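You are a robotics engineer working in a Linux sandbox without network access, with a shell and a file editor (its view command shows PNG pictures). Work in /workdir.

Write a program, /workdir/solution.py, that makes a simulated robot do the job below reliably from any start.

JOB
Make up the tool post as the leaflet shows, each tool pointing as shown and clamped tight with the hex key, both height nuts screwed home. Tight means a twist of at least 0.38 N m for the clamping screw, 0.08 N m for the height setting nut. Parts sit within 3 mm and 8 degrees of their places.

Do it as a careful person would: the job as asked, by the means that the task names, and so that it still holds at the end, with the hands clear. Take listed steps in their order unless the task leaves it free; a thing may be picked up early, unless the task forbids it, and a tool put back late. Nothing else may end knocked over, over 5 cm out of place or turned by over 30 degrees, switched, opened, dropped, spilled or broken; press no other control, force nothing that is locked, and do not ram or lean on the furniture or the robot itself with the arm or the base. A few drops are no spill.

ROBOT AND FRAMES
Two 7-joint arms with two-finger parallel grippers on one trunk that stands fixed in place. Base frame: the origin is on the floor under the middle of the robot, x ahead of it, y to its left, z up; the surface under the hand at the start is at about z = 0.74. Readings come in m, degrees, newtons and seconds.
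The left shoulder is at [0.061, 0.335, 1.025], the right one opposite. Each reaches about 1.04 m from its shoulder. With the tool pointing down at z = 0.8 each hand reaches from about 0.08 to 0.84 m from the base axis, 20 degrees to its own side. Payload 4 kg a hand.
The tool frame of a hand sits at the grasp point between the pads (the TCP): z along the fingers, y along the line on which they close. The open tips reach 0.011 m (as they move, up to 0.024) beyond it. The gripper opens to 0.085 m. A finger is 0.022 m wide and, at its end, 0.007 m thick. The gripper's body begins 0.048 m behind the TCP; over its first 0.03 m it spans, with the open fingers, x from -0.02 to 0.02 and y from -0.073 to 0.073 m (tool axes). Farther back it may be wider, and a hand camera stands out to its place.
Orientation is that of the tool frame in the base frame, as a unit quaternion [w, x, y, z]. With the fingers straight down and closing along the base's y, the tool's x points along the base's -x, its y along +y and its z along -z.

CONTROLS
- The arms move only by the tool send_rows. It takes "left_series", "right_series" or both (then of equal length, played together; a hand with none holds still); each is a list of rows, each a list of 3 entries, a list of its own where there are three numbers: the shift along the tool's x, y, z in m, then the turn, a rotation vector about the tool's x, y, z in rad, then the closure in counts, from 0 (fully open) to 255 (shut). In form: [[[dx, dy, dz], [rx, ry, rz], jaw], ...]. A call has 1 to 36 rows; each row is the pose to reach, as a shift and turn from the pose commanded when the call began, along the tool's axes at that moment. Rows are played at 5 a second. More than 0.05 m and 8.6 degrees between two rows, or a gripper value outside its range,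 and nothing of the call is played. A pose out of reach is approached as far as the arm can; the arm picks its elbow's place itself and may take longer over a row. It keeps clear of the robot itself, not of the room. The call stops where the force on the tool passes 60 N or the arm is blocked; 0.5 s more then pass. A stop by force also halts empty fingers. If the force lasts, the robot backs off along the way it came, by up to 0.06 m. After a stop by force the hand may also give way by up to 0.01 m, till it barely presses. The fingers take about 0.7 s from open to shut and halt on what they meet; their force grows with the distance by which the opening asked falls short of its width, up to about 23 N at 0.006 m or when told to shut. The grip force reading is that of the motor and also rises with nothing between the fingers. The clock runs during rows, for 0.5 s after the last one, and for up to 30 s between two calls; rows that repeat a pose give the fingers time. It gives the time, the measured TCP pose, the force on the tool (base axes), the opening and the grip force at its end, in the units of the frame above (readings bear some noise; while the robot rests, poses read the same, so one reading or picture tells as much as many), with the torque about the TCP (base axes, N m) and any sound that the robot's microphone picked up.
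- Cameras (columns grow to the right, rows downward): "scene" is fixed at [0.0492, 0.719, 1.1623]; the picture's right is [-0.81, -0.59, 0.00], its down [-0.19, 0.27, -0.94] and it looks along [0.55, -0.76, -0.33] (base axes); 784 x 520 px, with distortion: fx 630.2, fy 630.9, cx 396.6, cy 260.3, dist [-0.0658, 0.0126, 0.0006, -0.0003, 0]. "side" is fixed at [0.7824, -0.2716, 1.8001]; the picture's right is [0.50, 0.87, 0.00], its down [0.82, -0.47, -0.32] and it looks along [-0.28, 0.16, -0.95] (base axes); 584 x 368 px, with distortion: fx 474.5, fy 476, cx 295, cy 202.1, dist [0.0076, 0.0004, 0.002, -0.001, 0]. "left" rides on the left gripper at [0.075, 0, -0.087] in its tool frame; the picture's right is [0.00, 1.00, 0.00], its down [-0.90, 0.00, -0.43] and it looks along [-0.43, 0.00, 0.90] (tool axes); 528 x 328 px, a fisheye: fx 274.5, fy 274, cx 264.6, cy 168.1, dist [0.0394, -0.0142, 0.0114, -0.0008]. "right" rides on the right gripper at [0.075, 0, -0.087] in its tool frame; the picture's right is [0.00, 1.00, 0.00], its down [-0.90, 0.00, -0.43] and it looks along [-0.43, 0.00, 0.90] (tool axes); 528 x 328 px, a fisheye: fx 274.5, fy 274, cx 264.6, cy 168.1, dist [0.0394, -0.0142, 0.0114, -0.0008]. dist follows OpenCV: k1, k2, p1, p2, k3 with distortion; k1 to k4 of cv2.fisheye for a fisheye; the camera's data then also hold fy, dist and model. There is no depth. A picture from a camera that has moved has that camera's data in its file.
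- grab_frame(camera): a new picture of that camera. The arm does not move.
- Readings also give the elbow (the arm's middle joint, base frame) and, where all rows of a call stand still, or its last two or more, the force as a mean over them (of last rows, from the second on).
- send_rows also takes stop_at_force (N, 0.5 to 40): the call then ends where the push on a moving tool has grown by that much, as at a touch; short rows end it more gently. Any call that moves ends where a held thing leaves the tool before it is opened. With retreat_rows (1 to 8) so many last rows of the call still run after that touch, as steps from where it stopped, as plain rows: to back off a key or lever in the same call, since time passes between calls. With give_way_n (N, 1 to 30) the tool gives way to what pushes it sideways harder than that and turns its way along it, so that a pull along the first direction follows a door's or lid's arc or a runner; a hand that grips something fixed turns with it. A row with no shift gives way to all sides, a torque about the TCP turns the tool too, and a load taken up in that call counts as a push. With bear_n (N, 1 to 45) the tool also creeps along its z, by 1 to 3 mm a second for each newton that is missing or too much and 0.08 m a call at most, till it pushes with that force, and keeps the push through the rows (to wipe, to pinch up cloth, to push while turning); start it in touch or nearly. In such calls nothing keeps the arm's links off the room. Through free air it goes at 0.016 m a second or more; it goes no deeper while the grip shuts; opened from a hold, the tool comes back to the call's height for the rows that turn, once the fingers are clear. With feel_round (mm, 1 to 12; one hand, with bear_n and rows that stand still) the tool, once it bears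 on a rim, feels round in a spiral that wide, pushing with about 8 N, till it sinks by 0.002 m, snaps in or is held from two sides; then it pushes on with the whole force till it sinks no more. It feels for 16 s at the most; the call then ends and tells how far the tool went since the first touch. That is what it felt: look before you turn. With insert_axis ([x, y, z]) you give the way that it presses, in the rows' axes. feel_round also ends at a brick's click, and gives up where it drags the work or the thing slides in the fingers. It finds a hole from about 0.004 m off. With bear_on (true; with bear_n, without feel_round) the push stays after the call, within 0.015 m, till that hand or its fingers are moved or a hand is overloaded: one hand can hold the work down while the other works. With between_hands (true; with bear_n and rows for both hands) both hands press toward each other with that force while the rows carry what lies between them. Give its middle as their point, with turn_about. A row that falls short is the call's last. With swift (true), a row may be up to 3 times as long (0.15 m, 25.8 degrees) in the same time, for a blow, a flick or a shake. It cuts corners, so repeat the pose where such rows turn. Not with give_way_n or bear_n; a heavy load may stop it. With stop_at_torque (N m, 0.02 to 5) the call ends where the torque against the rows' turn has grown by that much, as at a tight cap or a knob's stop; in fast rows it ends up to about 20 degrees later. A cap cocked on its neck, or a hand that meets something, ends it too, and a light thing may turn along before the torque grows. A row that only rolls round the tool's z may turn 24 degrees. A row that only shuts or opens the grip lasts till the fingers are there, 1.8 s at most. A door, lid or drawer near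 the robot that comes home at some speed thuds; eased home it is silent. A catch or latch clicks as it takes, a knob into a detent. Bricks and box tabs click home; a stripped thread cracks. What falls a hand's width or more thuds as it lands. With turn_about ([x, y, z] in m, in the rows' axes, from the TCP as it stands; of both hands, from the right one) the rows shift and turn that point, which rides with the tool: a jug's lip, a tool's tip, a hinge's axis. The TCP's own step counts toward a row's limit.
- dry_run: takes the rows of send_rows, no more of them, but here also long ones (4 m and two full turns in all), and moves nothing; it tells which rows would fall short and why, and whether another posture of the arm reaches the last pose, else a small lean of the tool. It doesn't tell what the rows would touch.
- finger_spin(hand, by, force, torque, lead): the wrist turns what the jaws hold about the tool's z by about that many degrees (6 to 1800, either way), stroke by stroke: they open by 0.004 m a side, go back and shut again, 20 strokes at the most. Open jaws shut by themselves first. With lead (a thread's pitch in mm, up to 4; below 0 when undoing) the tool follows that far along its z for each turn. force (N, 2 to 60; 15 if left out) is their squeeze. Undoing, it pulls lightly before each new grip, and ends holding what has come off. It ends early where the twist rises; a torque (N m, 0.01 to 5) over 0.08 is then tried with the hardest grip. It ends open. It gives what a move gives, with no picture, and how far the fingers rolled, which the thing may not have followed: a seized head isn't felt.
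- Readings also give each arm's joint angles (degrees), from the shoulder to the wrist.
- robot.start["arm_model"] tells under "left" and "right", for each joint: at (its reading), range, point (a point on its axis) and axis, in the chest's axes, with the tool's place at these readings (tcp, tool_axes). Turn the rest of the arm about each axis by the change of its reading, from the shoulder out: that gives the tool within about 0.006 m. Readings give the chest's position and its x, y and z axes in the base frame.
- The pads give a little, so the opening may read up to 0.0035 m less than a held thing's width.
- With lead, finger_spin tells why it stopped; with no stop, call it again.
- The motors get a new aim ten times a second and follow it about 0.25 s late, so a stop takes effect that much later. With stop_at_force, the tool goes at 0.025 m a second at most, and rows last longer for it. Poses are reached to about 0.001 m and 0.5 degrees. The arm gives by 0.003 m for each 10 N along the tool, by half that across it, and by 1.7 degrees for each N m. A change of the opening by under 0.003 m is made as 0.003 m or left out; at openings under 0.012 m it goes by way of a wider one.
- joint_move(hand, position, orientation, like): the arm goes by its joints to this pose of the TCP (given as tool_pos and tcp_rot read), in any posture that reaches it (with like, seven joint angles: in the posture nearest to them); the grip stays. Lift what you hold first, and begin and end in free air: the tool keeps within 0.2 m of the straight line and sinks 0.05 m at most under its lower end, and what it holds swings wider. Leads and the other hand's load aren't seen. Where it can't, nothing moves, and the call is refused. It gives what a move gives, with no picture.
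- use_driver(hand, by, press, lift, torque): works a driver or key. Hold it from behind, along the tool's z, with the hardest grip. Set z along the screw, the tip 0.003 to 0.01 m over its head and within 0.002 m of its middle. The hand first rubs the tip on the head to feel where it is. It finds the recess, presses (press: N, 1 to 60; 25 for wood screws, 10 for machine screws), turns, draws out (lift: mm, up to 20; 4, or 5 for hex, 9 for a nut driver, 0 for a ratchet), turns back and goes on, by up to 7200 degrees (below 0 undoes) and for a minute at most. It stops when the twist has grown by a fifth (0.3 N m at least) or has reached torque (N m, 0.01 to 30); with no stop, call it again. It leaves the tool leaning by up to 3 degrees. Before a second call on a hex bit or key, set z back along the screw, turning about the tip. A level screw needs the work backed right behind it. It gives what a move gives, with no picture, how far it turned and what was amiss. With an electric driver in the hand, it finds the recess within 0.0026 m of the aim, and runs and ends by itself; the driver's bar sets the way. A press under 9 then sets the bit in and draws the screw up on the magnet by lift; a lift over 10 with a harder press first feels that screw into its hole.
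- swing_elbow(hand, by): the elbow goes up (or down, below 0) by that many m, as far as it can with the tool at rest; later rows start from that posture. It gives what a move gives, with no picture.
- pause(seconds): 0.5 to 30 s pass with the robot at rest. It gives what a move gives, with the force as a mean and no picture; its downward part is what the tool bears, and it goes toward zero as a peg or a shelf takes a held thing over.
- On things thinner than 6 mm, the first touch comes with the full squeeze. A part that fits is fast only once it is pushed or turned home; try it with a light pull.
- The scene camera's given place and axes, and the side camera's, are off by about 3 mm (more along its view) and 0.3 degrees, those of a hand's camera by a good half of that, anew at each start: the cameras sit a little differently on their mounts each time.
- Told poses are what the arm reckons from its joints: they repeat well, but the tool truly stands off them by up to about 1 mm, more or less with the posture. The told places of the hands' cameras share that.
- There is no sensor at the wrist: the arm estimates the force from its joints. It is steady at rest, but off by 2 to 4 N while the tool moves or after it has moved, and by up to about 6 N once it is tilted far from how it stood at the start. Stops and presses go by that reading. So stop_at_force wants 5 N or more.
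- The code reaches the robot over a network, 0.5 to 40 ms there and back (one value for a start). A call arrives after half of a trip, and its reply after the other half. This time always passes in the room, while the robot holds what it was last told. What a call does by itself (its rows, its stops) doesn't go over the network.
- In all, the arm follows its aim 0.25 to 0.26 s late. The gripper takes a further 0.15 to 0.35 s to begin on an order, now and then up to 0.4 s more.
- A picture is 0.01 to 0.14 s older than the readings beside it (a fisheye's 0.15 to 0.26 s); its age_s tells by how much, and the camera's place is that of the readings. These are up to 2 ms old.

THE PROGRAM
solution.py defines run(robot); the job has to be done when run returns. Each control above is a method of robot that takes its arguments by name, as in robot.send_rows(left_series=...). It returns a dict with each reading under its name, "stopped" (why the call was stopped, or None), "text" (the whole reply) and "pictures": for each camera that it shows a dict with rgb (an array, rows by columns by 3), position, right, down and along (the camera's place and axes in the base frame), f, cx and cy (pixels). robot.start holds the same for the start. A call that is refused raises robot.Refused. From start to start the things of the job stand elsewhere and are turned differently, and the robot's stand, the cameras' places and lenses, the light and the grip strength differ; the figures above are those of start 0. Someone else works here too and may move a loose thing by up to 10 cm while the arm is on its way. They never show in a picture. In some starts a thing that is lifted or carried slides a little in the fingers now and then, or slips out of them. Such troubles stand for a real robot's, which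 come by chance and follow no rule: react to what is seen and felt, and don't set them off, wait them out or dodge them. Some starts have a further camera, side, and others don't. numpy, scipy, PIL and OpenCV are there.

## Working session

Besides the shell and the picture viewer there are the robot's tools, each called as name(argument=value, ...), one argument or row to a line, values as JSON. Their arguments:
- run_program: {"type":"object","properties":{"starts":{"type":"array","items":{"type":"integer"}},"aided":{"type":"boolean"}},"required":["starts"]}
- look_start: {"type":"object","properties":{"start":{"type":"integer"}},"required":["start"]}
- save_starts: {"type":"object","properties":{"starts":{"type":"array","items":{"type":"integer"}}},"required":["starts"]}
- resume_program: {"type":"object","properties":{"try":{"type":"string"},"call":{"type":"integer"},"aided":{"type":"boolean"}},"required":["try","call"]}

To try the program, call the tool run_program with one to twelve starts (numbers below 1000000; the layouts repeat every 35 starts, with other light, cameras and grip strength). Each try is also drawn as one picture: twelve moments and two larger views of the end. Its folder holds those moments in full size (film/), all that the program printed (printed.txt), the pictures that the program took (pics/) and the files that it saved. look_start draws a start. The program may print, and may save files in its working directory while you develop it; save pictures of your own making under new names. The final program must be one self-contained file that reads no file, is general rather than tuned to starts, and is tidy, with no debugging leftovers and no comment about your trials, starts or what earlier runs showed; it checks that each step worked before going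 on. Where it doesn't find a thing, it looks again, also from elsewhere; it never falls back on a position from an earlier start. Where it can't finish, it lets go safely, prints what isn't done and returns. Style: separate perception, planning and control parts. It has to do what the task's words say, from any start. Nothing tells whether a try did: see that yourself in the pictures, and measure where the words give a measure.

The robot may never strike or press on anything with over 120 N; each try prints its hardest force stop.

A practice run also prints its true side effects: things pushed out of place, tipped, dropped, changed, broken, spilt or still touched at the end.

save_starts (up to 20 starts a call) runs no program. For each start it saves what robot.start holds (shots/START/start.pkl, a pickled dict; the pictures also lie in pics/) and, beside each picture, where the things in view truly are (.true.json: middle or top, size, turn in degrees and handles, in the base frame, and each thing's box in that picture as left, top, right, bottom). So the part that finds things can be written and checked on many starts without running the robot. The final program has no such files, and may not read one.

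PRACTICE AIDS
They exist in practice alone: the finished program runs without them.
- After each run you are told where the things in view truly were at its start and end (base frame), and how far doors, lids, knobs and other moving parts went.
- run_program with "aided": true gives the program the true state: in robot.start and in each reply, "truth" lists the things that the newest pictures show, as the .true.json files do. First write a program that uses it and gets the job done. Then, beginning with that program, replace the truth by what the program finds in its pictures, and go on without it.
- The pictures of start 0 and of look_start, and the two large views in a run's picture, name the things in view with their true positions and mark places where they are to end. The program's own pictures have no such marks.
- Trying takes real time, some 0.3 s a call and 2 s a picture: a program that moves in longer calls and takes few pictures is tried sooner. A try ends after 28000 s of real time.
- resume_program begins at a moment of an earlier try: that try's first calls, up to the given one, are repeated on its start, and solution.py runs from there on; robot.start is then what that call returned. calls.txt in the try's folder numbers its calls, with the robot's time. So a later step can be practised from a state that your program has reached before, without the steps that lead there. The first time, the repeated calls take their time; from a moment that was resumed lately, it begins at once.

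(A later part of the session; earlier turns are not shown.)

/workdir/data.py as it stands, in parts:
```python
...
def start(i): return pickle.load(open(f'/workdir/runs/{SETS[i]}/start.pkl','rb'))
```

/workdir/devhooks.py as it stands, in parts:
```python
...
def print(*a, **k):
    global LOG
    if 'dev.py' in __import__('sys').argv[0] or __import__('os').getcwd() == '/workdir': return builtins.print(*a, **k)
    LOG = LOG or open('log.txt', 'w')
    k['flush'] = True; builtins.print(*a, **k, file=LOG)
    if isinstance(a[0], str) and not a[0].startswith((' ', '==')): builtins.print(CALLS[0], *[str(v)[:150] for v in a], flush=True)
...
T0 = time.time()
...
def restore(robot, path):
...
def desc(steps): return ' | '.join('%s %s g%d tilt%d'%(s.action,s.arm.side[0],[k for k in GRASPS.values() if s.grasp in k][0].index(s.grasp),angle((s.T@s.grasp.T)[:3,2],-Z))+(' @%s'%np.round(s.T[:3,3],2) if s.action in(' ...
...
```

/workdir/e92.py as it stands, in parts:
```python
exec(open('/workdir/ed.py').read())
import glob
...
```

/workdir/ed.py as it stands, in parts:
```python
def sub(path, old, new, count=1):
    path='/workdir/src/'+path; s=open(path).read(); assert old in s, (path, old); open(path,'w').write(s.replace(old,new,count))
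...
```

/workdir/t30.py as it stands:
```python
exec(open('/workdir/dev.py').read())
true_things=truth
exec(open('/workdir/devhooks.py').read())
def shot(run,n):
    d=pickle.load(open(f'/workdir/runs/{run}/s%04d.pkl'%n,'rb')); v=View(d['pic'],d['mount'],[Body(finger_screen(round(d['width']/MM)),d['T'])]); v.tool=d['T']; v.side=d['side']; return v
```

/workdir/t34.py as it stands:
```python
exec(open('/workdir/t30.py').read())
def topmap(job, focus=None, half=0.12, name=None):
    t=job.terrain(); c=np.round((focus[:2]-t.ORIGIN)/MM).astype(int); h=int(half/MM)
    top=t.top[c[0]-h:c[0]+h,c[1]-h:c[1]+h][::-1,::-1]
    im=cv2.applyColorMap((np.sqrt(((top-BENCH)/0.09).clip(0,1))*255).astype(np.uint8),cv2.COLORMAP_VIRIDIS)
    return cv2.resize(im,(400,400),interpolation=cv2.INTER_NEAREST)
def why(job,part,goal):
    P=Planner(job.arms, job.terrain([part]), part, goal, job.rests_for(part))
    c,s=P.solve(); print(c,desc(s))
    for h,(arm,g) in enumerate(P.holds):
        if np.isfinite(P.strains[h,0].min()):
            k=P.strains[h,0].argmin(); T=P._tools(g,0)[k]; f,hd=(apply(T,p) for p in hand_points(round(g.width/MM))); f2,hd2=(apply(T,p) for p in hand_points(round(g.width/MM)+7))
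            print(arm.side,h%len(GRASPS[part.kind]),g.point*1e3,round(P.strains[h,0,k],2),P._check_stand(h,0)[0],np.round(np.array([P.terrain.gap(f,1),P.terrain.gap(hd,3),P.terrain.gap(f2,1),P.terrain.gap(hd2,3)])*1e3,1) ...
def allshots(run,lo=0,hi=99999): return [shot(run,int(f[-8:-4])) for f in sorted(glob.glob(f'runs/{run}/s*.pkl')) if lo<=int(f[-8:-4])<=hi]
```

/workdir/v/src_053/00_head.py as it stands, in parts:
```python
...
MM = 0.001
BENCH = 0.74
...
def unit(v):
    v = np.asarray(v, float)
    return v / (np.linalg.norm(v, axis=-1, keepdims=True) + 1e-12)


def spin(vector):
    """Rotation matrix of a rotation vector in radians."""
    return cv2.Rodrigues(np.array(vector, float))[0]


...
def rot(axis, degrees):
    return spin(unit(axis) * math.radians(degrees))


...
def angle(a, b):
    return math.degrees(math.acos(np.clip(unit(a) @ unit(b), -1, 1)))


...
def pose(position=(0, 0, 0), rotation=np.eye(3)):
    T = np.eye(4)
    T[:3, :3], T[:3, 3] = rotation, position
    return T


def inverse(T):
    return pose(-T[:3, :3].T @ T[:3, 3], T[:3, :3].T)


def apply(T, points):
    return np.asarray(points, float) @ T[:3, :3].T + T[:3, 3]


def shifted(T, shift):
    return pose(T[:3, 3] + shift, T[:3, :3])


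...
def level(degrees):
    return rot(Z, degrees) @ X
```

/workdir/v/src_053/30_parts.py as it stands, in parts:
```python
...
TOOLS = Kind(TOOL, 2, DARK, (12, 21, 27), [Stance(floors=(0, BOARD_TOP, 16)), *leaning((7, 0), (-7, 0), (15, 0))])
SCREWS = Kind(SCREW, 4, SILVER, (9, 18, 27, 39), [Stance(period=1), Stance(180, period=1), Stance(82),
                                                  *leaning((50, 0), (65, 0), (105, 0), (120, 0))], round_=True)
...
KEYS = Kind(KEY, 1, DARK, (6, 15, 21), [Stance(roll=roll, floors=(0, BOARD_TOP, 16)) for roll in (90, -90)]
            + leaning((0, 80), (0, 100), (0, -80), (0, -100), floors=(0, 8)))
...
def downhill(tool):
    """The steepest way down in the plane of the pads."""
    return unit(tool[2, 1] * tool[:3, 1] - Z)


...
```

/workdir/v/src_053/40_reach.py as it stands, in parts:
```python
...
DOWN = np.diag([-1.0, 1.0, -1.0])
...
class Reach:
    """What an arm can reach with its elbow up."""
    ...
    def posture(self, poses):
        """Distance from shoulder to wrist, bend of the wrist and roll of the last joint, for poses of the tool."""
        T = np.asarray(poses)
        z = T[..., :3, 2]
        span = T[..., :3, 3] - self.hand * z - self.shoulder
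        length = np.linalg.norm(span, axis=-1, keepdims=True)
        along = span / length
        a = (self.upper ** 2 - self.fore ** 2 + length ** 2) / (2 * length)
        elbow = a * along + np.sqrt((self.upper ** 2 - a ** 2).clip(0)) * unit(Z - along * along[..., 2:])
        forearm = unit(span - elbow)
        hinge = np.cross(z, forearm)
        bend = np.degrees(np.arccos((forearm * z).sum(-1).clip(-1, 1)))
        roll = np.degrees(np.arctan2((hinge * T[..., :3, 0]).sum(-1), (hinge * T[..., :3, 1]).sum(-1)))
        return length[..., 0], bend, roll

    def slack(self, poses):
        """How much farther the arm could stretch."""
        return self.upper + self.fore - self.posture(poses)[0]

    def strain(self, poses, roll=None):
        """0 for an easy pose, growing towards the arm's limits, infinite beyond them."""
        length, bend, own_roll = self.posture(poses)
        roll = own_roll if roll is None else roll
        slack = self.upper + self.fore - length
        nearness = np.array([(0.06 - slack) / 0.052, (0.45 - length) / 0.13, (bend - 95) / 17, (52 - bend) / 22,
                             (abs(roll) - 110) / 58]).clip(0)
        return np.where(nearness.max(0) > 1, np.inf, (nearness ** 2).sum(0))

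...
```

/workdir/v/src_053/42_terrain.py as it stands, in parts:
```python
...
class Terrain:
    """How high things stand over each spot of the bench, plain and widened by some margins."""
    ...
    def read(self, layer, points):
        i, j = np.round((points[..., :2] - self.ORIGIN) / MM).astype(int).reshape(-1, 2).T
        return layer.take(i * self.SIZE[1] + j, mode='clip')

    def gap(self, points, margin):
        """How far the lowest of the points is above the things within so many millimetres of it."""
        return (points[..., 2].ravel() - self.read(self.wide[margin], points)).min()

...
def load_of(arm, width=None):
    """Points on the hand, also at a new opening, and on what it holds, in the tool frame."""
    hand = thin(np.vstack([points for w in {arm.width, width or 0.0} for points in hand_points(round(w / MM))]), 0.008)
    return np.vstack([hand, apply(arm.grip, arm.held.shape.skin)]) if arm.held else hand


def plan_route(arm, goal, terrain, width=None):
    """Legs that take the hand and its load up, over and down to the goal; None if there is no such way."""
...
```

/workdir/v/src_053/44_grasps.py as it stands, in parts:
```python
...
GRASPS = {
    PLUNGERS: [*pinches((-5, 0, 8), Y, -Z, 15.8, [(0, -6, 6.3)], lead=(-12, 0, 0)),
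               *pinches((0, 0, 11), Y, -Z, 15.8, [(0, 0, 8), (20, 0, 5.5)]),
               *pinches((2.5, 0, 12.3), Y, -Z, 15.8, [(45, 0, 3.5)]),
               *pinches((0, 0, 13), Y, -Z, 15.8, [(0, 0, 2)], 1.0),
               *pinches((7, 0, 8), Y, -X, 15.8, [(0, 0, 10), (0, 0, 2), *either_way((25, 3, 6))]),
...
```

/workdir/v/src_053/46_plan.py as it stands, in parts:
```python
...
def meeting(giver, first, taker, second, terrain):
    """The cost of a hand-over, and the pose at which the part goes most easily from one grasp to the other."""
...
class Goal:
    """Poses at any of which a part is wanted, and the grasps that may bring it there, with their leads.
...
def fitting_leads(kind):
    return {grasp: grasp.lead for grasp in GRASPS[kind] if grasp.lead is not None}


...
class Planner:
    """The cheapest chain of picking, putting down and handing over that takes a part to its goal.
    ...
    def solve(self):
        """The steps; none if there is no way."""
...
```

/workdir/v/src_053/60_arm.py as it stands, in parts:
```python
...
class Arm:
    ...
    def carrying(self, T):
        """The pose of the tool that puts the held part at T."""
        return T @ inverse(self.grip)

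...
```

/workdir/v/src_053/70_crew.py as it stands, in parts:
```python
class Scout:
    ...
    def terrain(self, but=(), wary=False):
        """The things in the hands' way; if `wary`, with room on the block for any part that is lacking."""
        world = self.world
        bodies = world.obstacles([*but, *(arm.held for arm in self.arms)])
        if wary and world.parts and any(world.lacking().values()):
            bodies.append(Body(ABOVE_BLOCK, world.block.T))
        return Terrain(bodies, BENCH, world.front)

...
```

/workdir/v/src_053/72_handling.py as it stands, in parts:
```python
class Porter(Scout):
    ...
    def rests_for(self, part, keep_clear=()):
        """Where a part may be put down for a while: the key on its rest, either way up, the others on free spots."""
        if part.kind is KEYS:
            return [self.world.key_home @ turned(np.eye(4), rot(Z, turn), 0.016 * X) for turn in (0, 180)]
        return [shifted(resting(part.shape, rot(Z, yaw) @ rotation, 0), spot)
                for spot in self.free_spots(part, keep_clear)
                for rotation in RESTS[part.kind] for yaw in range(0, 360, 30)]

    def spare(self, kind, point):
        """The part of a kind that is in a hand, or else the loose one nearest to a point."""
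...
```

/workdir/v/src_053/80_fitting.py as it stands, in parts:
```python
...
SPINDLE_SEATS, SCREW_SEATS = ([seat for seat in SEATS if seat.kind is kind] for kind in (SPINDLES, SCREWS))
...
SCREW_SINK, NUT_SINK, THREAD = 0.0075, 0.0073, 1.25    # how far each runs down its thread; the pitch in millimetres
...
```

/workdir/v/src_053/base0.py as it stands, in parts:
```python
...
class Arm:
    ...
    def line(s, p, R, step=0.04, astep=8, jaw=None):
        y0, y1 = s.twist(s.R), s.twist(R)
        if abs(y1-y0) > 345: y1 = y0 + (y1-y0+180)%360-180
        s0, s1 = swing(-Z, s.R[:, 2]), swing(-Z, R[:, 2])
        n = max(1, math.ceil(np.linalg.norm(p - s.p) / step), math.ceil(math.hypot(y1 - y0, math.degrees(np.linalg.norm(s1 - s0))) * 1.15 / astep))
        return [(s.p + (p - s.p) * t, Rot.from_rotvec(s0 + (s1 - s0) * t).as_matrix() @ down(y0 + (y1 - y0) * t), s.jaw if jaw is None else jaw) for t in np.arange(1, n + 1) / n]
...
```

```bash
cd /workdir && cat > t90.py <<'E'
exec(open('/workdir/t34.py').read())
def why_route(arm, goal, terrain, width=None):
    load = load_of(arm, width)
    far = np.linalg.norm((goal - arm.T)[:2, 3]) > 0.06 or np.abs(goal - arm.T)[:3, :3].max() > 0.5
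    home = pose([terrain.front + 0.05 if arm.held else 0.42, arm.sign * 0.24, 1.0], rot(Z, arm.sign * 150) @ DOWN)
    def above(T, lowest):
        T = shifted(T, max(0.0, lowest - apply(T, load)[:, 2].min()) * Z)
        for _ in range(8):
            if arm.reach.slack(T) < 0.009:
                T = shifted(T, 0.003 * unit((arm.reach.shoulder - T[:3, 3]) * [1, 1, 0]))
        return T
    print('from', arm.T[:3,3]*1e3, arm.T[:3,2], np.round(arm.reach.posture(arm.T),2), arm.roll, 'to', goal[:3,3]*1e3, goal[:3,2], np.round(arm.reach.posture(goal),2))
    heights = (0.08, 0.11, 0.14, 0.18) if far else (0, 0.04, 0.08, 0.11, 0.14)
    for detour, height in itertools.product((False, True), heights):
        stops = [above(arm.T, terrain.bench + height), *[home] * detour, above(goal, terrain.bench + height)]
        roll = arm.roll
        for a, b in zip(stops, stops[1:]):
            poses, rolls = arm.reach.line(a, b, roll, 0.015, 8)
            roll = rolls[-1]
            bends = arm.reach.posture(poses)[1]
            print(detour, height, 'slack', round(arm.reach.slack(poses).min()*1e3,1), 'bend', np.round([bends[0],bends.min(),bends.max(),bends[-1]]), 'gap', round(1e3*terrain.gap(np.array([apply(T, load) for T in [a, *poses]]), 12),1), 'rolls', np.round([rolls.min(), rolls.max()]))
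if __name__=='__main__':
    job=restore(None,'054_start89/c0703')
    arm=job.arms[1]; part=arm.held
    seat=SCREW_SEATS[3]; print(seat.name)
    block=job.world.block.T
    places=[shifted(block@T,(SCREW_SINK+MM)*Z) for T in seat.poses]
    steps=Planner(job.arms, job.terrain([part]), part, Goal(places, fitting_leads(SCREWS), block[:3,:3]@(0.017*Z)), job.rests_for(part)).solve()
    print(desc(steps))
    T=shifted(inverse(block)@steps[0].T,-(SCREW_SINK+MM)*Z)
    goal=arm.carrying(block@shifted(T,(0.0157+0.009)*Z))
    why_route(arm,goal,job.terrain())
    job=restore(None,'054_start89/c0695')
    arm=job.arms[1]
    part=job.spare(SCREWS, block[:3,3])
    print(part.failures, part.middle)
    part.failures.clear()
    steps=Planner(job.arms, job.terrain([part]), part, Goal(places, fitting_leads(SCREWS), block[:3,:3]@(0.017*Z)), job.rests_for(part)).solve()
    print(desc(steps))
    g=steps[0].T@steps[0].grasp.T
    why_route(arm,shifted(g,-0.035*downhill(g)),job.terrain(),0.029)
E
python3 t90.py
```

```text
the near right screw
place r g11 tilt82
from [ 657.9 -320.8  815.5] [ 0. -0. -1.] [ 0.61 58.73  0.6 ] 1.0 to [614.25   5.21 843.88] [ 0.86  0.49 -0.14] [ 0.37 88.69 -1.3 ]
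False 0.08 slack 137.5 bend [58. 12. 82. 82.] gap 62.2 rolls [-46.  30.]
False 0.11 slack 130.2 bend [62. 12. 78. 78.] gap 92.2 rolls [-41.  35.]
False 0.14 slack 121.5 bend [66. 12. 74. 74.] gap 122.2 rolls [-36.  40.]
False 0.18 slack 107.9 bend [72. 12. 72. 67.] gap 162.2 rolls [-30.  47.]
True 0.08 slack 128.7 bend [63. 63. 74. 74.] gap 80.0 rolls [-19.  -1.]
True 0.08 slack 172.9 bend [70.  7. 82. 82.] gap 70.0 rolls [-57.  40.]
True 0.11 slack 122.0 bend [66. 66. 74. 74.] gap 110.0 rolls [-19.  -1.]
True 0.11 slack 172.4 bend [70.  7. 78. 78.] gap 100.0 rolls [-54.  43.]
True 0.14 slack 114.3 bend [70. 70. 74. 74.] gap 140.0 rolls [-19.  -1.]
True 0.14 slack 172.0 bend [70.  7. 74. 74.] gap 130.0 rolls [-50.  46.]
True 0.18 slack 103.0 bend [76. 74. 76. 74.] gap 180.0 rolls [-19.  -2.]
True 0.18 slack 171.4 bend [70.  7. 70. 67.] gap 168.3 rolls [-45.  51.]
Counter({<__main__.Grasp object at 0x7f471eadc950>: 1}) [ 0.67 -0.32  0.75]
pick r g4 tilt44 | place r g4 tilt37
from [ 666.  -322.1  812.7] [ 0.01  0.01 -1.  ] [  0.61  58.89 -19.04] -15.6 to [ 649.61 -320.17  801.36] [ 0.71 -0.   -0.71] [ 0.37 30.93 -1.17]
False 0.08 slack 127.7 bend [60.  2. 60. 24.] gap 58.3 rolls [-118.   21.]
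False 0.11 slack 120.7 bend [63.  2. 63. 19.] gap 88.3 rolls [-126.   10.]
False 0.14 slack 112.3 bend [68.  1. 68. 14.] gap 118.3 rolls [-133.    0.]
False 0.18 slack 99.0 bend [74.  2. 74.  6.] gap 158.3 rolls [-144.  -14.]
True 0.08 slack 127.6 bend [62. 60. 66. 66.] gap 66.6 rolls [-19. -15.]
True 0.08 slack 271.2 bend [63.  3. 63. 24.] gap 66.9 rolls [-103.   10.]
True 0.11 slack 121.1 bend [66. 62. 66. 66.] gap 96.6 rolls [-19. -15.]
True 0.11 slack 270.5 bend [63.  3. 63. 19.] gap 96.9 rolls [-110.    3.]
True 0.14 slack 113.4 bend [70. 64. 70. 66.] gap 126.6 rolls [-19. -15.]
True 0.14 slack 269.8 bend [64.  3. 64. 14.] gap 126.9 rolls [-118.   -3.]
True 0.18 slack 101.1 bend [75. 66. 75. 66.] gap 166.6 rolls [-19. -15.]
True 0.18 slack 268.8 bend [64.  2. 64.  6.] gap 166.9 rolls [-131.  -14.]
```

```bash
cd /workdir && cat > t91.py <<'E'
exec(open('/workdir/t34.py').read())
import pickle
s=pickle.load(open(sorted(glob.glob('shots/*/start.pkl'))[0],'rb'))
print(s['arm_model']['right']['range'], s['arm_model']['right']['at'])
job=restore(None,'054_start89/c0703')
r=job.arms[1].reach; print(r.upper,r.fore,r.hand)
E
python3 t91.py; grep -l "no free way" runs/*/log.txt runs/*/printed.txt | tr '\n' ' '; grep -h "no free way" runs/05*/printed.txt | head -20
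```

```text
[[-175.0, 175.0], [-126.0, 126.0], [-175.0, 175.0], [2.0, 145.0], [-175.0, 175.0], [-117.0, 117.0], [-175.0, 175.0]] [-35.6, 19.7, -74.53, 86.77, 18.98, 87.84, 141.28]
0.4207834716335707 0.3144210870790953 0.3095010500789941
runs/039_start3/log.txt runs/049_start22/log.txt runs/054_start89/log.txt runs/039_start3/printed.txt runs/049_start22/printed.txt runs/053_start92/printed.txt runs/054_start89/printed.txt fit the near right screw: there is no free way for the hand
694 fit the near right screw: there is no free way for the hand
702 fit the near right screw: there is no free way for the hand
703 fit the near right screw: there is no free way for the hand
780 fit the near right screw: there is no free way for the hand
```

```bash
cd /workdir && grep -n "posture(" src/[0-9]*.py | cut -c1-170; cat > t92.py <<'E'
exec(open('/workdir/t34.py').read())
job=restore(None,'054_start89/c0703')
arm=job.arms[1]; r=arm.reach
def twist(T):
    z=T[:3,2]; span=T[:3,3]-r.hand*z-r.shoulder; length=np.linalg.norm(span); along=span/length
    a=(r.upper**2-r.fore**2+length**2)/(2*length)
    elbow=a*along+np.sqrt(max(r.upper**2-a*a,0))*unit(Z-along*along[2]); f=unit(span-elbow)
    return angle(np.cross(z,f),np.cross(f,elbow))
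rng=np.random.default_rng(0); t=Terrain([],BENCH,job.world.front)
class A: pass
res=[]
arm.held=None
while len(res)<1500:
    tilt=rng.uniform(0,84); az=rng.uniform(0,360)
    G=pose([rng.uniform(.45,.8),rng.uniform(-.45,.1),rng.uniform(.78,.86)], spin(np.radians(tilt)*level(az))@rot(Z,rng.uniform(0,360))@DOWN)
    if not np.isfinite(r.strain(G)) or abs(G[2,1])>0.55: continue
    S=pose([rng.uniform(.5,.7),rng.uniform(-.4,0),rng.uniform(.82,.95)], rot(Z,rng.uniform(0,360))@DOWN)
    if not np.isfinite(r.strain(S)): continue
    a=A(); a.T=S; a.reach=r; a.roll=r.posture(S)[2]; a.held=None; a.width=0.03; a.sign=-1
    ok=plan_route(a,G,t,0.03) is not None
    b=A(); b.T=G; b.reach=r; b.roll=r.posture(G)[2]; b.held=None; b.width=0.03; b.sign=-1
    back=plan_route(b,S,t,0.03) is not None
    res.append((twist(G),r.posture(G)[1],ok,back,r.strain(G)))
res=np.array(res,float)
for lo in range(0,180,10):
    m=(res[:,0]>=lo)&(res[:,0]<lo+10); print(lo,m.sum(),res[m,2].mean().round(2),res[m,3].mean().round(2),'bends of failures',np.sort(res[m&(res[:,2]==0),1]).round()[:14])
E
time python3 t92.py
```

```text
src/40_reach.py:21:    def posture(self, poses):
src/40_reach.py:38:        return self.upper + self.fore - self.posture(poses)[0]
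src/40_reach.py:42:        length, bend, own_roll = self.posture(poses)
src/40_reach.py:61:            rolls = np.unwrap(np.r_[roll, self.posture(poses)[2]], period=360)[1:]
src/42_terrain.py:109:            bends = arm.reach.posture(poses)[1]
src/70_crew.py:64:            turns = abs(arm.reach.posture([T for T, _ in poses])[2] - arm.roll) / 400
src/72_handling.py:191:        costs = arm.reach.strain(poses) + abs(arm.reach.posture(poses)[2] - arm.roll) / 400
src/84_key.py:76:        tool, views = tools[np.argmin(abs(arm.reach.posture(tools)[2] + 20))], []
0 506 1.0 1.0 bends of failures []
10 233 1.0 1.0 bends of failures []
20 186 1.0 1.0 bends of failures []
30 117 1.0 1.0 bends of failures []
40 90 1.0 1.0 bends of failures []
50 81 1.0 1.0 bends of failures []
60 62 1.0 1.0 bends of failures []
70 44 1.0 1.0 bends of failures []
80 38 1.0 1.0 bends of failures []
90 26 1.0 1.0 bends of failures []
100 23 1.0 1.0 bends of failures []
110 23 1.0 1.0 bends of failures []
120 17 0.94 0.94 bends of failures [37.]
130 14 0.57 0.64 bends of failures [35. 37. 38. 45. 52. 92.]
140 8 0.0 0.0 bends of failures [56. 60. 64. 69. 74. 78. 92. 95.]
150 17 0.06 0.12 bends of failures [31. 39. 42. 44. 48. 54. 54. 60. 67. 69. 74. 78. 80. 81.]
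160 8 0.0 0.0 bends of failures [52. 59. 59. 59. 65. 70. 73. 73.]
170 7 0.0 0.14 bends of failures [32. 37. 42. 46. 50. 67. 74.]
real	0m21.836s
user	0m21.900s
sys	0m0.092s
```

```bash
cd /workdir && grep -n "strain(" src/[0-9]*.py | grep -v "reach.strain" ; grep -n "strain(.*, *roll\|strain(.*roll=" src/[0-9]*.py; cat > e93.py <<'E'
exec(open('/workdir/ed.py').read())
sub('40_reach.py', '''        """Distance from shoulder to wrist, bend of the wrist and roll of the last joint, for poses of the tool."""''',
 '''        """For poses of the tool: the distance from shoulder to wrist, the wrist's bend and roll, the forearm's turn."""''')
sub('40_reach.py', '''        return length[..., 0], bend, roll
''', '''        turn = np.degrees(np.arccos((unit(hinge) * unit(np.cross(forearm, elbow))).sum(-1).clip(-1, 1)))
        return length[..., 0], bend, roll, turn
''')
sub('40_reach.py', '''    def strain(self, poses, roll=None):''','''    def strain(self, poses):''')
sub('40_reach.py', '''        length, bend, own_roll = self.posture(poses)
        roll = own_roll if roll is None else roll
''','''        length, bend, roll, turn = self.posture(poses)
''')
sub('40_reach.py', '''(abs(roll) - 110) / 58]).clip(0)''','''(abs(roll) - 110) / 58, (turn - 110) / 16]).clip(0)''')
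E
python3 e93.py; grep -n "def unit" -A4 src/00_head.py; cat dev.py | head -20; sed -n 18,50p src/40_reach.py
```

```text
src/40_reach.py:40:    def strain(self, poses, roll=None):
src/40_reach.py:40:    def strain(self, poses, roll=None):
27:def unit(v):
28-    v = np.asarray(v, float)
29-    return v / (np.linalg.norm(v, axis=-1, keepdims=True) + 1e-12)
30-
31-
import pickle,sys,glob,json,time,inspect
from mont import mont
for f in sorted(glob.glob('/workdir/src/[0-9]*.py')): exec(compile(open(f).read(),f,'exec'))
np.set_printoptions(precision=4,suppress=True,linewidth=160)
def q2R(q): return Rotation.from_quat([q[1], q[2], q[3], q[0]]).as_matrix()
def V(f,mount=np.eye(4)): return View(pickle.load(open(f,'rb'))['pic'],mount)
def rect(v,o,ex,ey,xr,yr,ppm=6,gamma=0.6,grid=10):
    xs=np.arange(xr[0]*ppm,xr[1]*ppm)/ppm; ys=np.arange(yr[1]*ppm,yr[0]*ppm,-1)/ppm
    P=np.array(o)+xs[None,:,None]*1e-3*np.array(ex)+ys[:,None,None]*1e-3*np.array(ey)
    uv=v.project(P).astype(np.float32)
    im=cv2.remap(v.rgb[:,:,::-1].copy(),uv[...,0],uv[...,1],cv2.INTER_CUBIC)
    im=(255*(im/255.)**gamma).astype(np.uint8); g=im.copy()
    for x in range(-300,300,grid):
        if xr[0]<=x<xr[1]:
            c=int((x-xr[0])*ppm); g[:,c]=(0,0,255) if x==0 else (0,255,0); cv2.putText(im,str(x),(c+1,im.shape[0]-3),0,0.35,(0,0,255),1)
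        if yr[0]<x<=yr[1]:
            c=int((yr[1]-x)*ppm); g[c]=(0,0,255) if x==0 else (0,255,0); cv2.putText(im,str(x),(1,c-2),0,0.35,(0,0,255),1)
    return cv2.addWeighted(im,0.75,g,0.25,0)
def overlay(v,bodies,size=400,focus=None,gamma=0.7,pad=1.25,half=None):
    focus=bodies[0] if focus is None else focus
        self.hand = np.linalg.norm(np.array(model['tcp']) - points[5])
        self.roll_sign = np.sign(np.dot(model['axis'][6], tool_z))

    def posture(self, poses):
        """For poses of the tool: the distance from shoulder to wrist, the wrist's bend and roll, the forearm's turn."""
        T = np.asarray(poses)
        z = T[..., :3, 2]
        span = T[..., :3, 3] - self.hand * z - self.shoulder
        length = np.linalg.norm(span, axis=-1, keepdims=True)
        along = span / length
        a = (self.upper ** 2 - self.fore ** 2 + length ** 2) / (2 * length)
        elbow = a * along + np.sqrt((self.upper ** 2 - a ** 2).clip(0)) * unit(Z - along * along[..., 2:])
        forearm = unit(span - elbow)
        hinge = np.cross(z, forearm)
        bend = np.degrees(np.arccos((forearm * z).sum(-1).clip(-1, 1)))
        roll = np.degrees(np.arctan2((hinge * T[..., :3, 0]).sum(-1), (hinge * T[..., :3, 1]).sum(-1)))
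        turn = np.degrees(np.arccos((unit(hinge) * unit(np.cross(forearm, elbow))).sum(-1).clip(-1, 1)))
        return length[..., 0], bend, roll, turn

    def slack(self, poses):
        """How much farther the arm could stretch."""
        return self.upper + self.fore - self.posture(poses)[0]

    def strain(self, poses):
        """0 for an easy pose, growing towards the arm's limits, infinite beyond them."""
        length, bend, roll, turn = self.posture(poses)
        slack = self.upper + self.fore - length
        nearness = np.array([(0.06 - slack) / 0.052, (0.45 - length) / 0.13, (bend - 95) / 17, (52 - bend) / 22,
                             (abs(roll) - 110) / 58, (turn - 110) / 16]).clip(0)
        return np.where(nearness.max(0) > 1, np.inf, (nearness ** 2).sum(0))

    def line(self, start, goal, roll, step=0.045, turn=8.0):
        """Poses on a straight way, rolling the way round that the last joint (now at `roll`) allows."""
```

```bash
cd /workdir && cat > t93.py <<'E'
exec(open('/workdir/t34.py').read())
new=Reach.strain
def old(self, poses):
    length, bend, roll, turn = self.posture(poses)
    slack = self.upper + self.fore - length
    nearness = np.array([(0.06 - slack) / 0.052, (0.45 - length) / 0.13, (bend - 95) / 17, (52 - bend) / 22, (abs(roll) - 110) / 58]).clip(0)
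    return np.where(nearness.max(0) > 1, np.inf, (nearness ** 2).sum(0))
for st in ('054_start89/c0404','054_start75/c0753'):
    job=restore(None,st); t=job.terrain(); L,R=job.arms
    for kind in (TOOLS,KEYS):
        G=GRASPS[kind]; pairs=[(a,b) for a in G for b in G if np.linalg.norm(a.point-b.point)>0.04 and a.T[:3,2]@b.T[:3,2]<0.6]
        rng=np.random.default_rng(0); idx=rng.permutation(len(pairs))[:60]
        out=[]
        for i in idx:
            a,b=pairs[i]
            Reach.strain=old; c0,T0=meeting(L,a,R,b,t)
            Reach.strain=new; c1,T1=meeting(L,a,R,b,t)
            if np.isfinite(c0): out.append((c0,c1,L.reach.posture(T0@a.T)[3],R.reach.posture(T0@b.T)[3]))
        out=np.array(out); print(st,kind.name,len(out),'same',(abs(out[:,0]-out[:,1])<1e-6).sum(),'lost',np.isinf(out[:,1]).sum(),'max turn',out[:,2:].max(0))
E
time python3 t93.py; python3 t90.py | grep -v "^True"; python3 t92.py | cut -c1-100
```

```text
054_start89/c0404 tool 37 same 37 lost 0 max turn [106.45 109.01]
054_start89/c0404 key 47 same 47 lost 0 max turn [95.18 99.13]
054_start75/c0753 tool 37 same 37 lost 0 max turn [92.83 93.13]
054_start75/c0753 key 47 same 47 lost 0 max turn [82.39 82.63]
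the near right screw
put r g11 tilt0 @[ 0.67 -0.33  0.74] | pick r g5 tilt45 | place r g5 tilt37
from [ 657.9 -320.8  815.5] [ 0. -0. -1.] [ 0.61 58.73  0.6   0.14] 1.0 to [ 666.65 -308.28  781.08] [-0. -0. -1.] [ 0.61 56.41 91.11  0.27]
False 0.08 slack 113.9 bend [63. 63. 64. 64.] gap 80.0 rolls [ 8. 91.]
False 0.11 slack 107.0 bend [66. 66. 68. 68.] gap 110.0 rolls [ 8. 91.]
False 0.14 slack 98.7 bend [71. 71. 72. 72.] gap 140.0 rolls [ 8. 91.]
False 0.18 slack 85.7 bend [76. 76. 78. 78.] gap 180.0 rolls [ 8. 91.]
Counter({<__main__.Grasp object at 0x7fc2e29c8a50>: 1}) [ 0.67 -0.32  0.75]
pick r g11 tilt0 | put r g11 tilt0 @[ 0.67 -0.3   0.74] | pick r g4 tilt45 | place r g4 tilt37
from [ 666.  -322.1  812.7] [ 0.01  0.01 -1.  ] [  0.61  58.89 -19.04   0.5 ] -15.6 to [ 658.22 -320.18  800.84] [-0.  0. -1.] [ 0.6  57.24  1.54  0.  ]
False 0 slack 126.0 bend [58. 57. 58. 57.] gap 25.3 rolls [-12.   2.]
False 0.04 slack 125.9 bend [58. 58. 58. 58.] gap 28.3 rolls [-12.   2.]
False 0.08 slack 119.6 bend [63. 63. 63. 63.] gap 66.6 rolls [-12.   2.]
False 0.11 slack 112.7 bend [67. 66. 67. 66.] gap 96.6 rolls [-12.   2.]
False 0.14 slack 104.4 bend [71. 71. 71. 71.] gap 126.6 rolls [-12.   2.]
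0 532 1.0 1.0 bends of failures []
10 238 1.0 1.0 bends of failures []
20 189 1.0 1.0 bends of failures []
30 127 1.0 1.0 bends of failures []
40 95 1.0 1.0 bends of failures []
50 83 1.0 1.0 bends of failures []
60 68 1.0 1.0 bends of failures []
70 47 1.0 1.0 bends of failures []
80 38 1.0 1.0 bends of failures []
90 23 1.0 1.0 bends of failures []
100 23 1.0 1.0 bends of failures []
110 25 1.0 1.0 bends of failures []
120 12 1.0 1.0 bends of failures []
130 0 nan nan bends of failures []
140 0 nan nan bends of failures []
150 0 nan nan bends of failures []
160 0 nan nan bends of failures []
170 0 nan nan bends of failures []
real	0m2.801s
user	0m2.916s
sys	0m0.080s
/workdir/t92.py:26: RuntimeWarning: Mean of empty slice.
  m=(res[:,0]>=lo)&(res[:,0]<lo+10); print(lo,m.sum(),res[m,2].mean().round(2),res[m,3].mean().round(2),'bends of failures',np.sort(res[m&(res[:,2]==0),1]).round()[:14])
numpy/_core/_methods.py:144: RuntimeWarning: invalid value encountered in scalar divide
  ret = ret.dtype.type(ret / rcount)
```

```bash
cd /workdir && cat t89.py; python3 t89.py 2>&1 | tail -40
```

```text
import glob,re,numpy as np
def vec(s): return [np.array(v.split(),float) for v in re.findall(r'\[([-\d. e]+)\]',s)]
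for f in sorted(glob.glob('runs/05[0-4]_*/log.txt')+glob.glob('runs/049_*/log.txt')):
    laps=[];cur=[];bias=[];lf=[];fails=0;spins=[];n=0
    for l in open(f):
        m=re.match(r'\s+\d+ lap (\d+) (.*)',l)
        if m:
            if m[1]=='0' and cur: laps.append(len(cur)); cur=[]
            v=vec(m[2]); cur.append(v); lf.append(v[1][2])
        m=re.match(r'\s+\d+ key grip (.*)',l)
        if m: bias.append(vec(m[1])[0][2])
        fails+='did not get into the screw' in l
        if 'finger_spin' in l: n+=1
        if l.startswith('==') and n: spins.append(n); n=0
    if cur: laps.append(len(cur))
    if laps: print(f[5:-8],'bias %.1f'%np.median(bias or [0]),'lapforce %.1f'%np.median(lf),laps,fails,spins)
049_start11 bias 0.3 lapforce 4.6 [4, 4, 16, 15] 0 [4, 3, 3, 3]
049_start15 bias 0.7 lapforce 4.6 [7, 23, 3] 1 [4, 4, 3, 3]
049_start21 bias -0.3 lapforce 4.7 [3, 3, 3, 5] 0 [4, 3, 3, 3, 3, 3]
050_start12 bias 0.5 lapforce 4.5 [4, 3, 8, 8] 0 [4, 4, 4, 3, 3, 3]
050_start23 bias -0.9 lapforce 4.5 [2, 5, 9, 1] 0 [3, 9, 9, 4, 3, 3]
050_start24 bias 3.2 lapforce 4.2 [3, 3, 1, 2] 0 [3, 3, 3, 4, 3, 3]
051_start26 bias 1.6 lapforce 4.4 [2, 2, 7, 9] 0 [3, 3, 4, 3, 3, 3]
051_start29 bias 0.8 lapforce 4.4 [3, 7, 4, 5, 7] 0 [4, 3, 4, 4, 3, 3]
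051_start30 bias 1.0 lapforce 4.7 [2, 1, 6, 14, 15] 1 [3, 3, 3, 4, 3, 3]
051_start31 bias 1.5 lapforce 4.5 [1, 6, 8, 1, 4] 0 [4, 4, 5, 7, 3, 3]
051_start32 bias 2.0 lapforce 4.6 [6, 4, 3] 0 [3, 3, 3, 1]
051_start33 bias 0.7 lapforce 4.7 [9, 3, 6, 2] 0 [3, 4, 5, 4, 3, 3]
052_start1 bias 1.7 lapforce 5.0 [2, 7, 8, 8, 1, 5, 6] 1 [3, 4, 3, 3, 3, 3]
052_start16 bias 0.3 lapforce 4.9 [5, 1, 7, 8, 1] 0 [3, 3, 3, 3, 2, 3]
052_start27 bias 1.1 lapforce 4.5 [6, 2, 11, 14, 1] 0 [7, 3, 3, 3, 3, 3]
052_start46 bias 0.8 lapforce 4.5 [2, 1, 6, 2, 2] 1 [3, 4, 3, 4, 3, 3]
052_start49 bias -0.0 lapforce 4.9 [7, 7, 23, 17, 5] 1 [3, 3, 5, 4, 3, 2]
052_start50 bias 1.4 lapforce 4.7 [11, 2, 2, 6] 0 [3, 3, 3, 4, 3, 3]
052_start60 bias 1.2 lapforce 5.0 [5, 7, 5, 7] 0 [3, 4, 3, 4, 3, 3]
052_start63 bias 1.9 lapforce 4.9 [4, 5, 3, 3] 0 [3, 3, 3, 3, 3, 3]
052_start67 bias 2.2 lapforce 3.9 [1, 5, 2, 2, 10, 1] 0 [4, 3, 3, 3, 3, 3]
052_start69 bias 1.0 lapforce 4.5 [1, 1, 15, 5] 0 [3, 3, 3, 4, 3, 3]
054_start75 bias 4.2 lapforce 4.7 [3, 9, 10, 7, 16] 1 [7, 6, 3, 4, 3, 3]
```

```bash
cd /workdir && grep -n "^==" runs/054_start75/log.txt | tail -22 | cut -c1-120; grep -n " rim \| lap " runs/054_start75/log.txt | cut -c1-170 | head -70
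```

```text
142:== 379 fit the right tool 1 t 569.4 wall 390 cpu 97
173:== 467 fit the near left screw 0 t 678.2 wall 463 cpu 108
199:== 519 fit the far left screw 0 t 1215.1 wall 812 cpu 114
231:== 598 fit the far right screw 0 t 1689.4 wall 1141 cpu 125
250:== 634 fit the near right screw 0 t 1925.6 wall 1340 cpu 129
281:== 698 tighten the near left screw 0 t 2280.5 wall 1590 cpu 141
302:== 753 tighten the near left screw 1 t 2377.3 wall 1672 cpu 145
344:== 818 tighten the far left screw 0 t 2483.1 wall 1796 cpu 147
388:== 885 tighten the far right screw 0 t 2590.8 wall 1913 cpu 149
427:== 946 tighten the near right screw 0 t 2686.9 wall 2017 cpu 151
476:== 1018 put the key back 0 t 2814.2 wall 2169 cpu 152
484:== 1054 fit the left nut 0 t 2878.2 wall 2221 cpu 155
504:== 1094 fit the right nut 0 t 3103.4 wall 2405 cpu 160
525:== 1136 check the left spindle 0 t 3338.7 wall 2597 cpu 165
531:== 1150 check the right spindle 0 t 3359.3 wall 2610 cpu 166
535:== 1154 put the block back 0 t 3362.1 wall 2614 cpu 166
536:== 1155 leave the block in its place 0 t 3362.1 wall 2614 cpu 166
537:== 1156 take the left hand away 0 t 3362.1 wall 2615 cpu 166
538:== 1159 take the right hand away 0 t 3366.7 wall 2619 cpu 166
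540:== 1168 leave the block in its place 0 t 3383.3 wall 2629 cpu 167
541:== 1169 take the left hand away 0 t 3383.3 wall 2630 cpu 167
542:== 1170 take the right hand away 0 t 3383.3 wall 2631 cpu 167
296:   744 rim 1.9 error [-0.64 -0.2   0.  ] [ 0.45  0.56 -0.  ] [-2.89 -0.21 44.05] 
297:   748 lap 0 [-0.27 -1.12  0.11] [-1.9  0.3  4. ] 5.9 -0.09 
298:   749 lap 1 [0.16 1.03 1.51] [-1.5  1.3  4.7] 5.9 -0.16 
299:   750 lap 2 [ 0.07 -0.34  1.52] [-2.6 -0.8  4.6] 6.8 -0.23 
308:   762 rim 2.28 error [-0.53 -0.07  0.  ] [ 0.58  0.81 -0.  ] [-4.65  0.48 44.42] 
309:   766 lap 0 [-0.5  -0.16  0.09] [-1.2  0.5  5.2] 5.9 -0.22 
310:   767 lap 1 [ 0.09 -0.23  0.11] [-1.2  2.3  6.2] 5.9 -0.25 
311:   768 lap 2 [ 0.55 -0.18  0.11] [0.  0.5 2.5] 5.9 -0.14 
312:   769 lap 3 [-1.06  0.02  0.08] [ 0.  -0.2  4.6] 5.9 -0.14 
313:   770 lap 4 [ 0.43 -0.26  0.21] [-0.8  0.9  3.9] 5.9 -0.23 
314:   771 lap 5 [-0.02 -0.01 -0.01] [-1.3  1.3  3.7] 5.9 -0.18 
315:   772 lap 6 [0.3  1.08 0.49] [-2.4 -0.6  4.7] 5.9 -0.17 
316:   773 lap 7 [-0.29 -1.08  0.31] [-0.2  0.1  5.4] 5.9 -0.18 
317:   774 lap 8 [0.93 0.55 3.99] [-2.9  0.2  3.5] 5.9 -0.37 
350:   827 rim 0.48 error [-0.68  0.06  0.  ] [ 0.06  0.46 -0.  ] [-0.3   0.04 42.63] 
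351:   831 lap 0 [-0.28 -0.13 -0.02] [-1.5  1.1  5.5] 5.9 -0.25 
352:   832 lap 1 [-0.3   0.14  0.08] [-1.2  0.7  5.6] 5.9 -0.09 
353:   833 lap 2 [ 0.35 -0.01  0.08] [-1.  1.  4.] 5.9 -0.26 
354:   834 lap 3 [0.15 0.07 0.08] [0.8 0.7 3.6] 5.9 -0.14 
355:   835 lap 4 [-0.12 -0.05  0.18] [-1.4  1.4  5.7] 5.9 -0.21 
356:   836 lap 5 [ 0.11 -0.28  0.18] [-1.1  1.1  5. ] 5.9 -0.19 
357:   837 lap 6 [ 0.52  0.74 -0.02] [0.6 1.6 3.6] 5.9 -0.13 
358:   838 lap 7 [-0.27 -0.24  0.08] [0.5 0.8 5.1] 5.9 -0.13 
359:   839 lap 8 [0.29 0.06 0.18] [-1.2  1.3  4.6] 5.9 -0.23 
360:   840 lap 9 [0.19 0.07 2.58] [-1.5  0.2  5.4] 5.9 -0.27 
394:   894 rim 0.66 error [-0.9   0.01  0.  ] [ 0.43  0.52 -0.01] [ 0.12  0.19 42.8 ] 
395:   898 lap 0 [ 0.61 -0.1  -0.21] [-0.6  1.2  3.8] 5.9 -0.22 
396:   899 lap 1 [-0.29 -0.39 -0.  ] [-0.2  1.   5.7] 5.9 -0.1 
397:   900 lap 2 [ 0.5  -0.03 -0.01] [0.2 0.6 3.3] 5.9 -0.13 
398:   901 lap 3 [-0.08  0.75  0.49] [-1.5 -0.2  6.7] 5.9 -0.34 
399:   902 lap 4 [0.12 0.39 0.39] [ 0.4 -2.4  5.5] 5.9 -0.27 
400:   903 lap 5 [0.2  0.47 1.  ] [-1.1 -1.   5.3] 5.9 -0.14 
401:   904 lap 6 [ 0.43 -0.01  3.69] [-2.5 -2.4  5.3] 5.9 -0.07 
433:   955 rim 0.84 error [-0.58 -0.07  0.  ] [ 0.97  0.48 -0.  ] [-0.4  -0.24 42.99] 
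434:   959 lap 0 [-0.08  0.25  0.  ] [0.6 2.3 4.1] 5.9 -0.18 
435:   960 lap 1 [-0.22  0.05  0.  ] [-1.4  1.   5.5] 5.9 -0.19 
436:   961 lap 2 [-0.15 -0.64  0.01] [-2.4  0.9  5.5] 5.9 -0.19 
437:   962 lap 3 [0.55 0.92 0.5 ] [-0.4  1.6  5.8] 5.9 -0.13 
438:   963 lap 4 [-0.34 -0.95  0.21] [0.8 2.1 4.1] 5.9 -0.16 
439:   964 lap 5 [0.5  0.46 0.6 ] [-0.8  0.7  5.8] 5.9 -0.13 
440:   965 lap 6 [-0.36 -0.45  0.3 ] [-1.   1.4  5.2] 5.9 -0.2 
441:   966 lap 7 [0.55 0.15 0.8 ] [0.1 1.2 4.7] 5.9 -0.09 
442:   967 lap 8 [-0.52  0.19  0.31] [-0.6  0.2  7.1] 5.9 -0.17 
443:   968 lap 9 [0.1  0.42 0.2 ] [-0.4  0.1  4. ] 5.9 -0.06 
444:   969 lap 10 [ 0.67 -0.52  0.6 ] [-0.8  1.6  3.3] 5.9 -0.16 
445:   970 lap 11 [0.02 0.62 0.2 ] [-0.3  0.8  4. ] 5.9 -0.16 
446:   971 lap 12 [-0.96 -0.17  0.2 ] [-0.1  0.5  5. ] 5.9 -0.19 
447:   972 lap 13 [ 1.15 -0.41  0.2 ] [-0.1 -0.1  4.2] 5.9 -0.13 
448:   973 lap 14 [-0.32  0.89  0.2 ] [0.8 0.9 4.1] 5.9 -0.14 
449:   974 lap 15 [-0.2  -1.09  2.8 ] [0.  2.4 5.3] 5.9 -0.26 
```

```bash
cd /workdir; cat runs/053_start75/printed.txt | cut -c1-160 | uniq -c; wc -l runs/053_start75/calls.txt; sed -n '1000,1040p' runs/053_start75/calls.txt | cut -c1-260; ls runs/053_start75 runs/053_start75/pics | head -30
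```

```text
      1 fit the left plunger: a plunger is not where it should be
      1 fit the right holder: a holder is not where it should be
      1 fit the left tool: a tool is not where it should be
      1 fit the far right screw: the screw did not run down its thread
      5 tighten the near left screw: the key did not get into the screw
     10 tighten the far right screw: the key did not get into the screw
      1 Not done: tighten the far right screw, tighten the near right screw, put the key back, fit the left nut, fit the right nut, check the left spindle, check the ri
2024 runs/053_start75/calls.txt
1000 3915.5 s send_rows
1001 3918.8 s send_rows
1002 3922.1 s send_rows
1003 3925.4 s send_rows
1004 3928.8 s send_rows
1005 3932.1 s send_rows
1006 3935.4 s send_rows
1007 3938.7 s send_rows
1008 3942.0 s send_rows
1009 3945.3 s send_rows
1010 3948.7 s send_rows
1011 3952.0 s send_rows
1012 3955.3 s send_rows
1013 3958.6 s send_rows
1014 3961.9 s send_rows
1015 3965.2 s send_rows
1016 3968.6 s send_rows
1017 3971.9 s send_rows
1018 3973.6 s send_rows
1019 3977.0 s send_rows
1020 3978.1 s send_rows
1021 3978.2 s grab_frame
1022 3981.4 s send_rows
1023 3982.5 s send_rows
1024 3982.5 s grab_frame
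1025 3983.8 s send_rows
1026 3985.7 s send_rows
1027 3986.9 s send_rows
1028 3987.7 s send_rows
1029 3989.0 s send_rows
1030 3989.9 s send_rows
1031 3993.2 s send_rows
1032 3996.5 s send_rows
1033 3999.8 s send_rows
1034 4003.2 s send_rows
1035 4006.5 s send_rows
1036 4009.8 s send_rows
1037 4013.1 s send_rows
1038 4016.4 s send_rows
1039 4019.8 s send_rows
1040 4023.1 s send_rows
runs/053_start75:
calls.txt
film
film.png
pics
printed.txt
solution.py

runs/053_start75/pics:
000_left.json
000_left.png
000_right.json
000_right.png
000_scene.json
000_scene.png
000_side.json
000_side.png
009_left.json
009_left.png
013_left.json
013_left.png
016_left.json
016_left.png
020_left.json
020_left.png
023_left.json
023_left.png
027_left.json
027_left.png
030_left.json
```

```bash
cd /workdir && python3 - <<'E'
L=[l.split() for l in open('runs/053_start75/calls.txt')]
L=[(int(l[0]),float(l[1]),l[3]) for l in L if l and l[0].isdigit()]
run=0
for a,b in zip(L,L[1:]):
    d=b[1]-a[1]
    if 3.2<d<3.5 and b[2]=='send_rows': run+=1
    else:
        if run>=3: print('laps end at',a,run)
        run=0
print([ (l[0],round(l[1])) for l in L if l[2]=='finger_spin'])
E
grep -n "took\|grasp" runs/054_start75/log.txt | head -20 | cut -c1-150; grep -h " took " runs/052_*/log.txt | awk '{print $5}' | sort -n | awk '{a[NR]=$1} END{print a[1],a[int(NR/10)],a[int(NR/2)],a[int(NR*0.9)],a[NR]}'
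```

```text
laps end at (882, 3667.3, 'send_rows') 23
laps end at (918, 3761.3, 'send_rows') 23
laps end at (1017, 3971.9, 'send_rows') 23
laps end at (1053, 4066.2, 'send_rows') 23
laps end at (1200, 4323.8, 'send_rows') 23
laps end at (1223, 4375.4, 'send_rows') 10
laps end at (1291, 4488.8, 'send_rows') 11
laps end at (1347, 4578.3, 'send_rows') 7
laps end at (1376, 4647.0, 'send_rows') 15
laps end at (1460, 4806.1, 'send_rows') 7
laps end at (1498, 4904.4, 'send_rows') 23
laps end at (1645, 5158.2, 'send_rows') 23
laps end at (1681, 5252.6, 'send_rows') 23
laps end at (1781, 5467.5, 'send_rows') 23
laps end at (1802, 5512.1, 'send_rows') 8
laps end at (1932, 5709.6, 'send_rows') 6
laps end at (1947, 5759.6, 'send_rows') 14
laps end at (1985, 5861.4, 'send_rows') 23
[(540, 878), (541, 952), (542, 1042), (604, 1197), (605, 1267), (606, 1329), (607, 1395), (620, 1478), (621, 1548), (622, 1622), (623, 1688), (635, 1766), (670, 1876), (671, 1947), (672, 2011), (673, 2075), (685, 2157), (686, 2233), (687, 2298), (688, 2358), (701, 2446), (702, 2507), (703, 2575), (704, 2640), (717, 2730), (718, 2796), (719, 2857), (720, 2918), (738, 3006), (739, 3078), (740, 3149), (741, 3216), (802, 3366), (803, 3436), (804, 3498)]
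10:   94 took 20.1 19.8 24.6 1.0 
18:   116 took 16.1 15.8 24.9 0.53 
35:   154 took 16.1 15.8 24.6 0.93 
52:   190 took 13.9 13.9 25.2 1.09 
67:   218 took 13.9 13.9 24.7 0.73 
83:   245 took 7.7 7.3 24.7 0.19 
100:   276 took 7.7 7.3 24.5 0.76 
115:   309 took 12.1 11.8 25.0 0.41 
123:   333 took 12.1 11.8 24.7 0.72 
140:   376 took 12.1 11.9 24.4 1.07 
148:   410 took 12.1 11.8 24.6 0.93 
156:   433 took 12.1 11.8 24.8 0.76 
178:   481 took 13.3 13.0 24.5 0.57 
204:   532 took 28.8 28.3 25.0 0.55 
212:   556 took 12.7 13.0 24.8 0.68 
236:   612 took 11.2 13.0 24.8 1.04 
255:   646 took 6.5 7.5 23.8 -1.51 
265:   669 took 12.7 13.0 24.8 0.43 
285:   715 took 7.1 6.9 24.5 0.56 
289:   730 took 5.9 6.0 [-1.9 -0.7  2.2] [-0.8 -2.9 -2.1] 
[ [-1. 34.8 44.0 45.2
```

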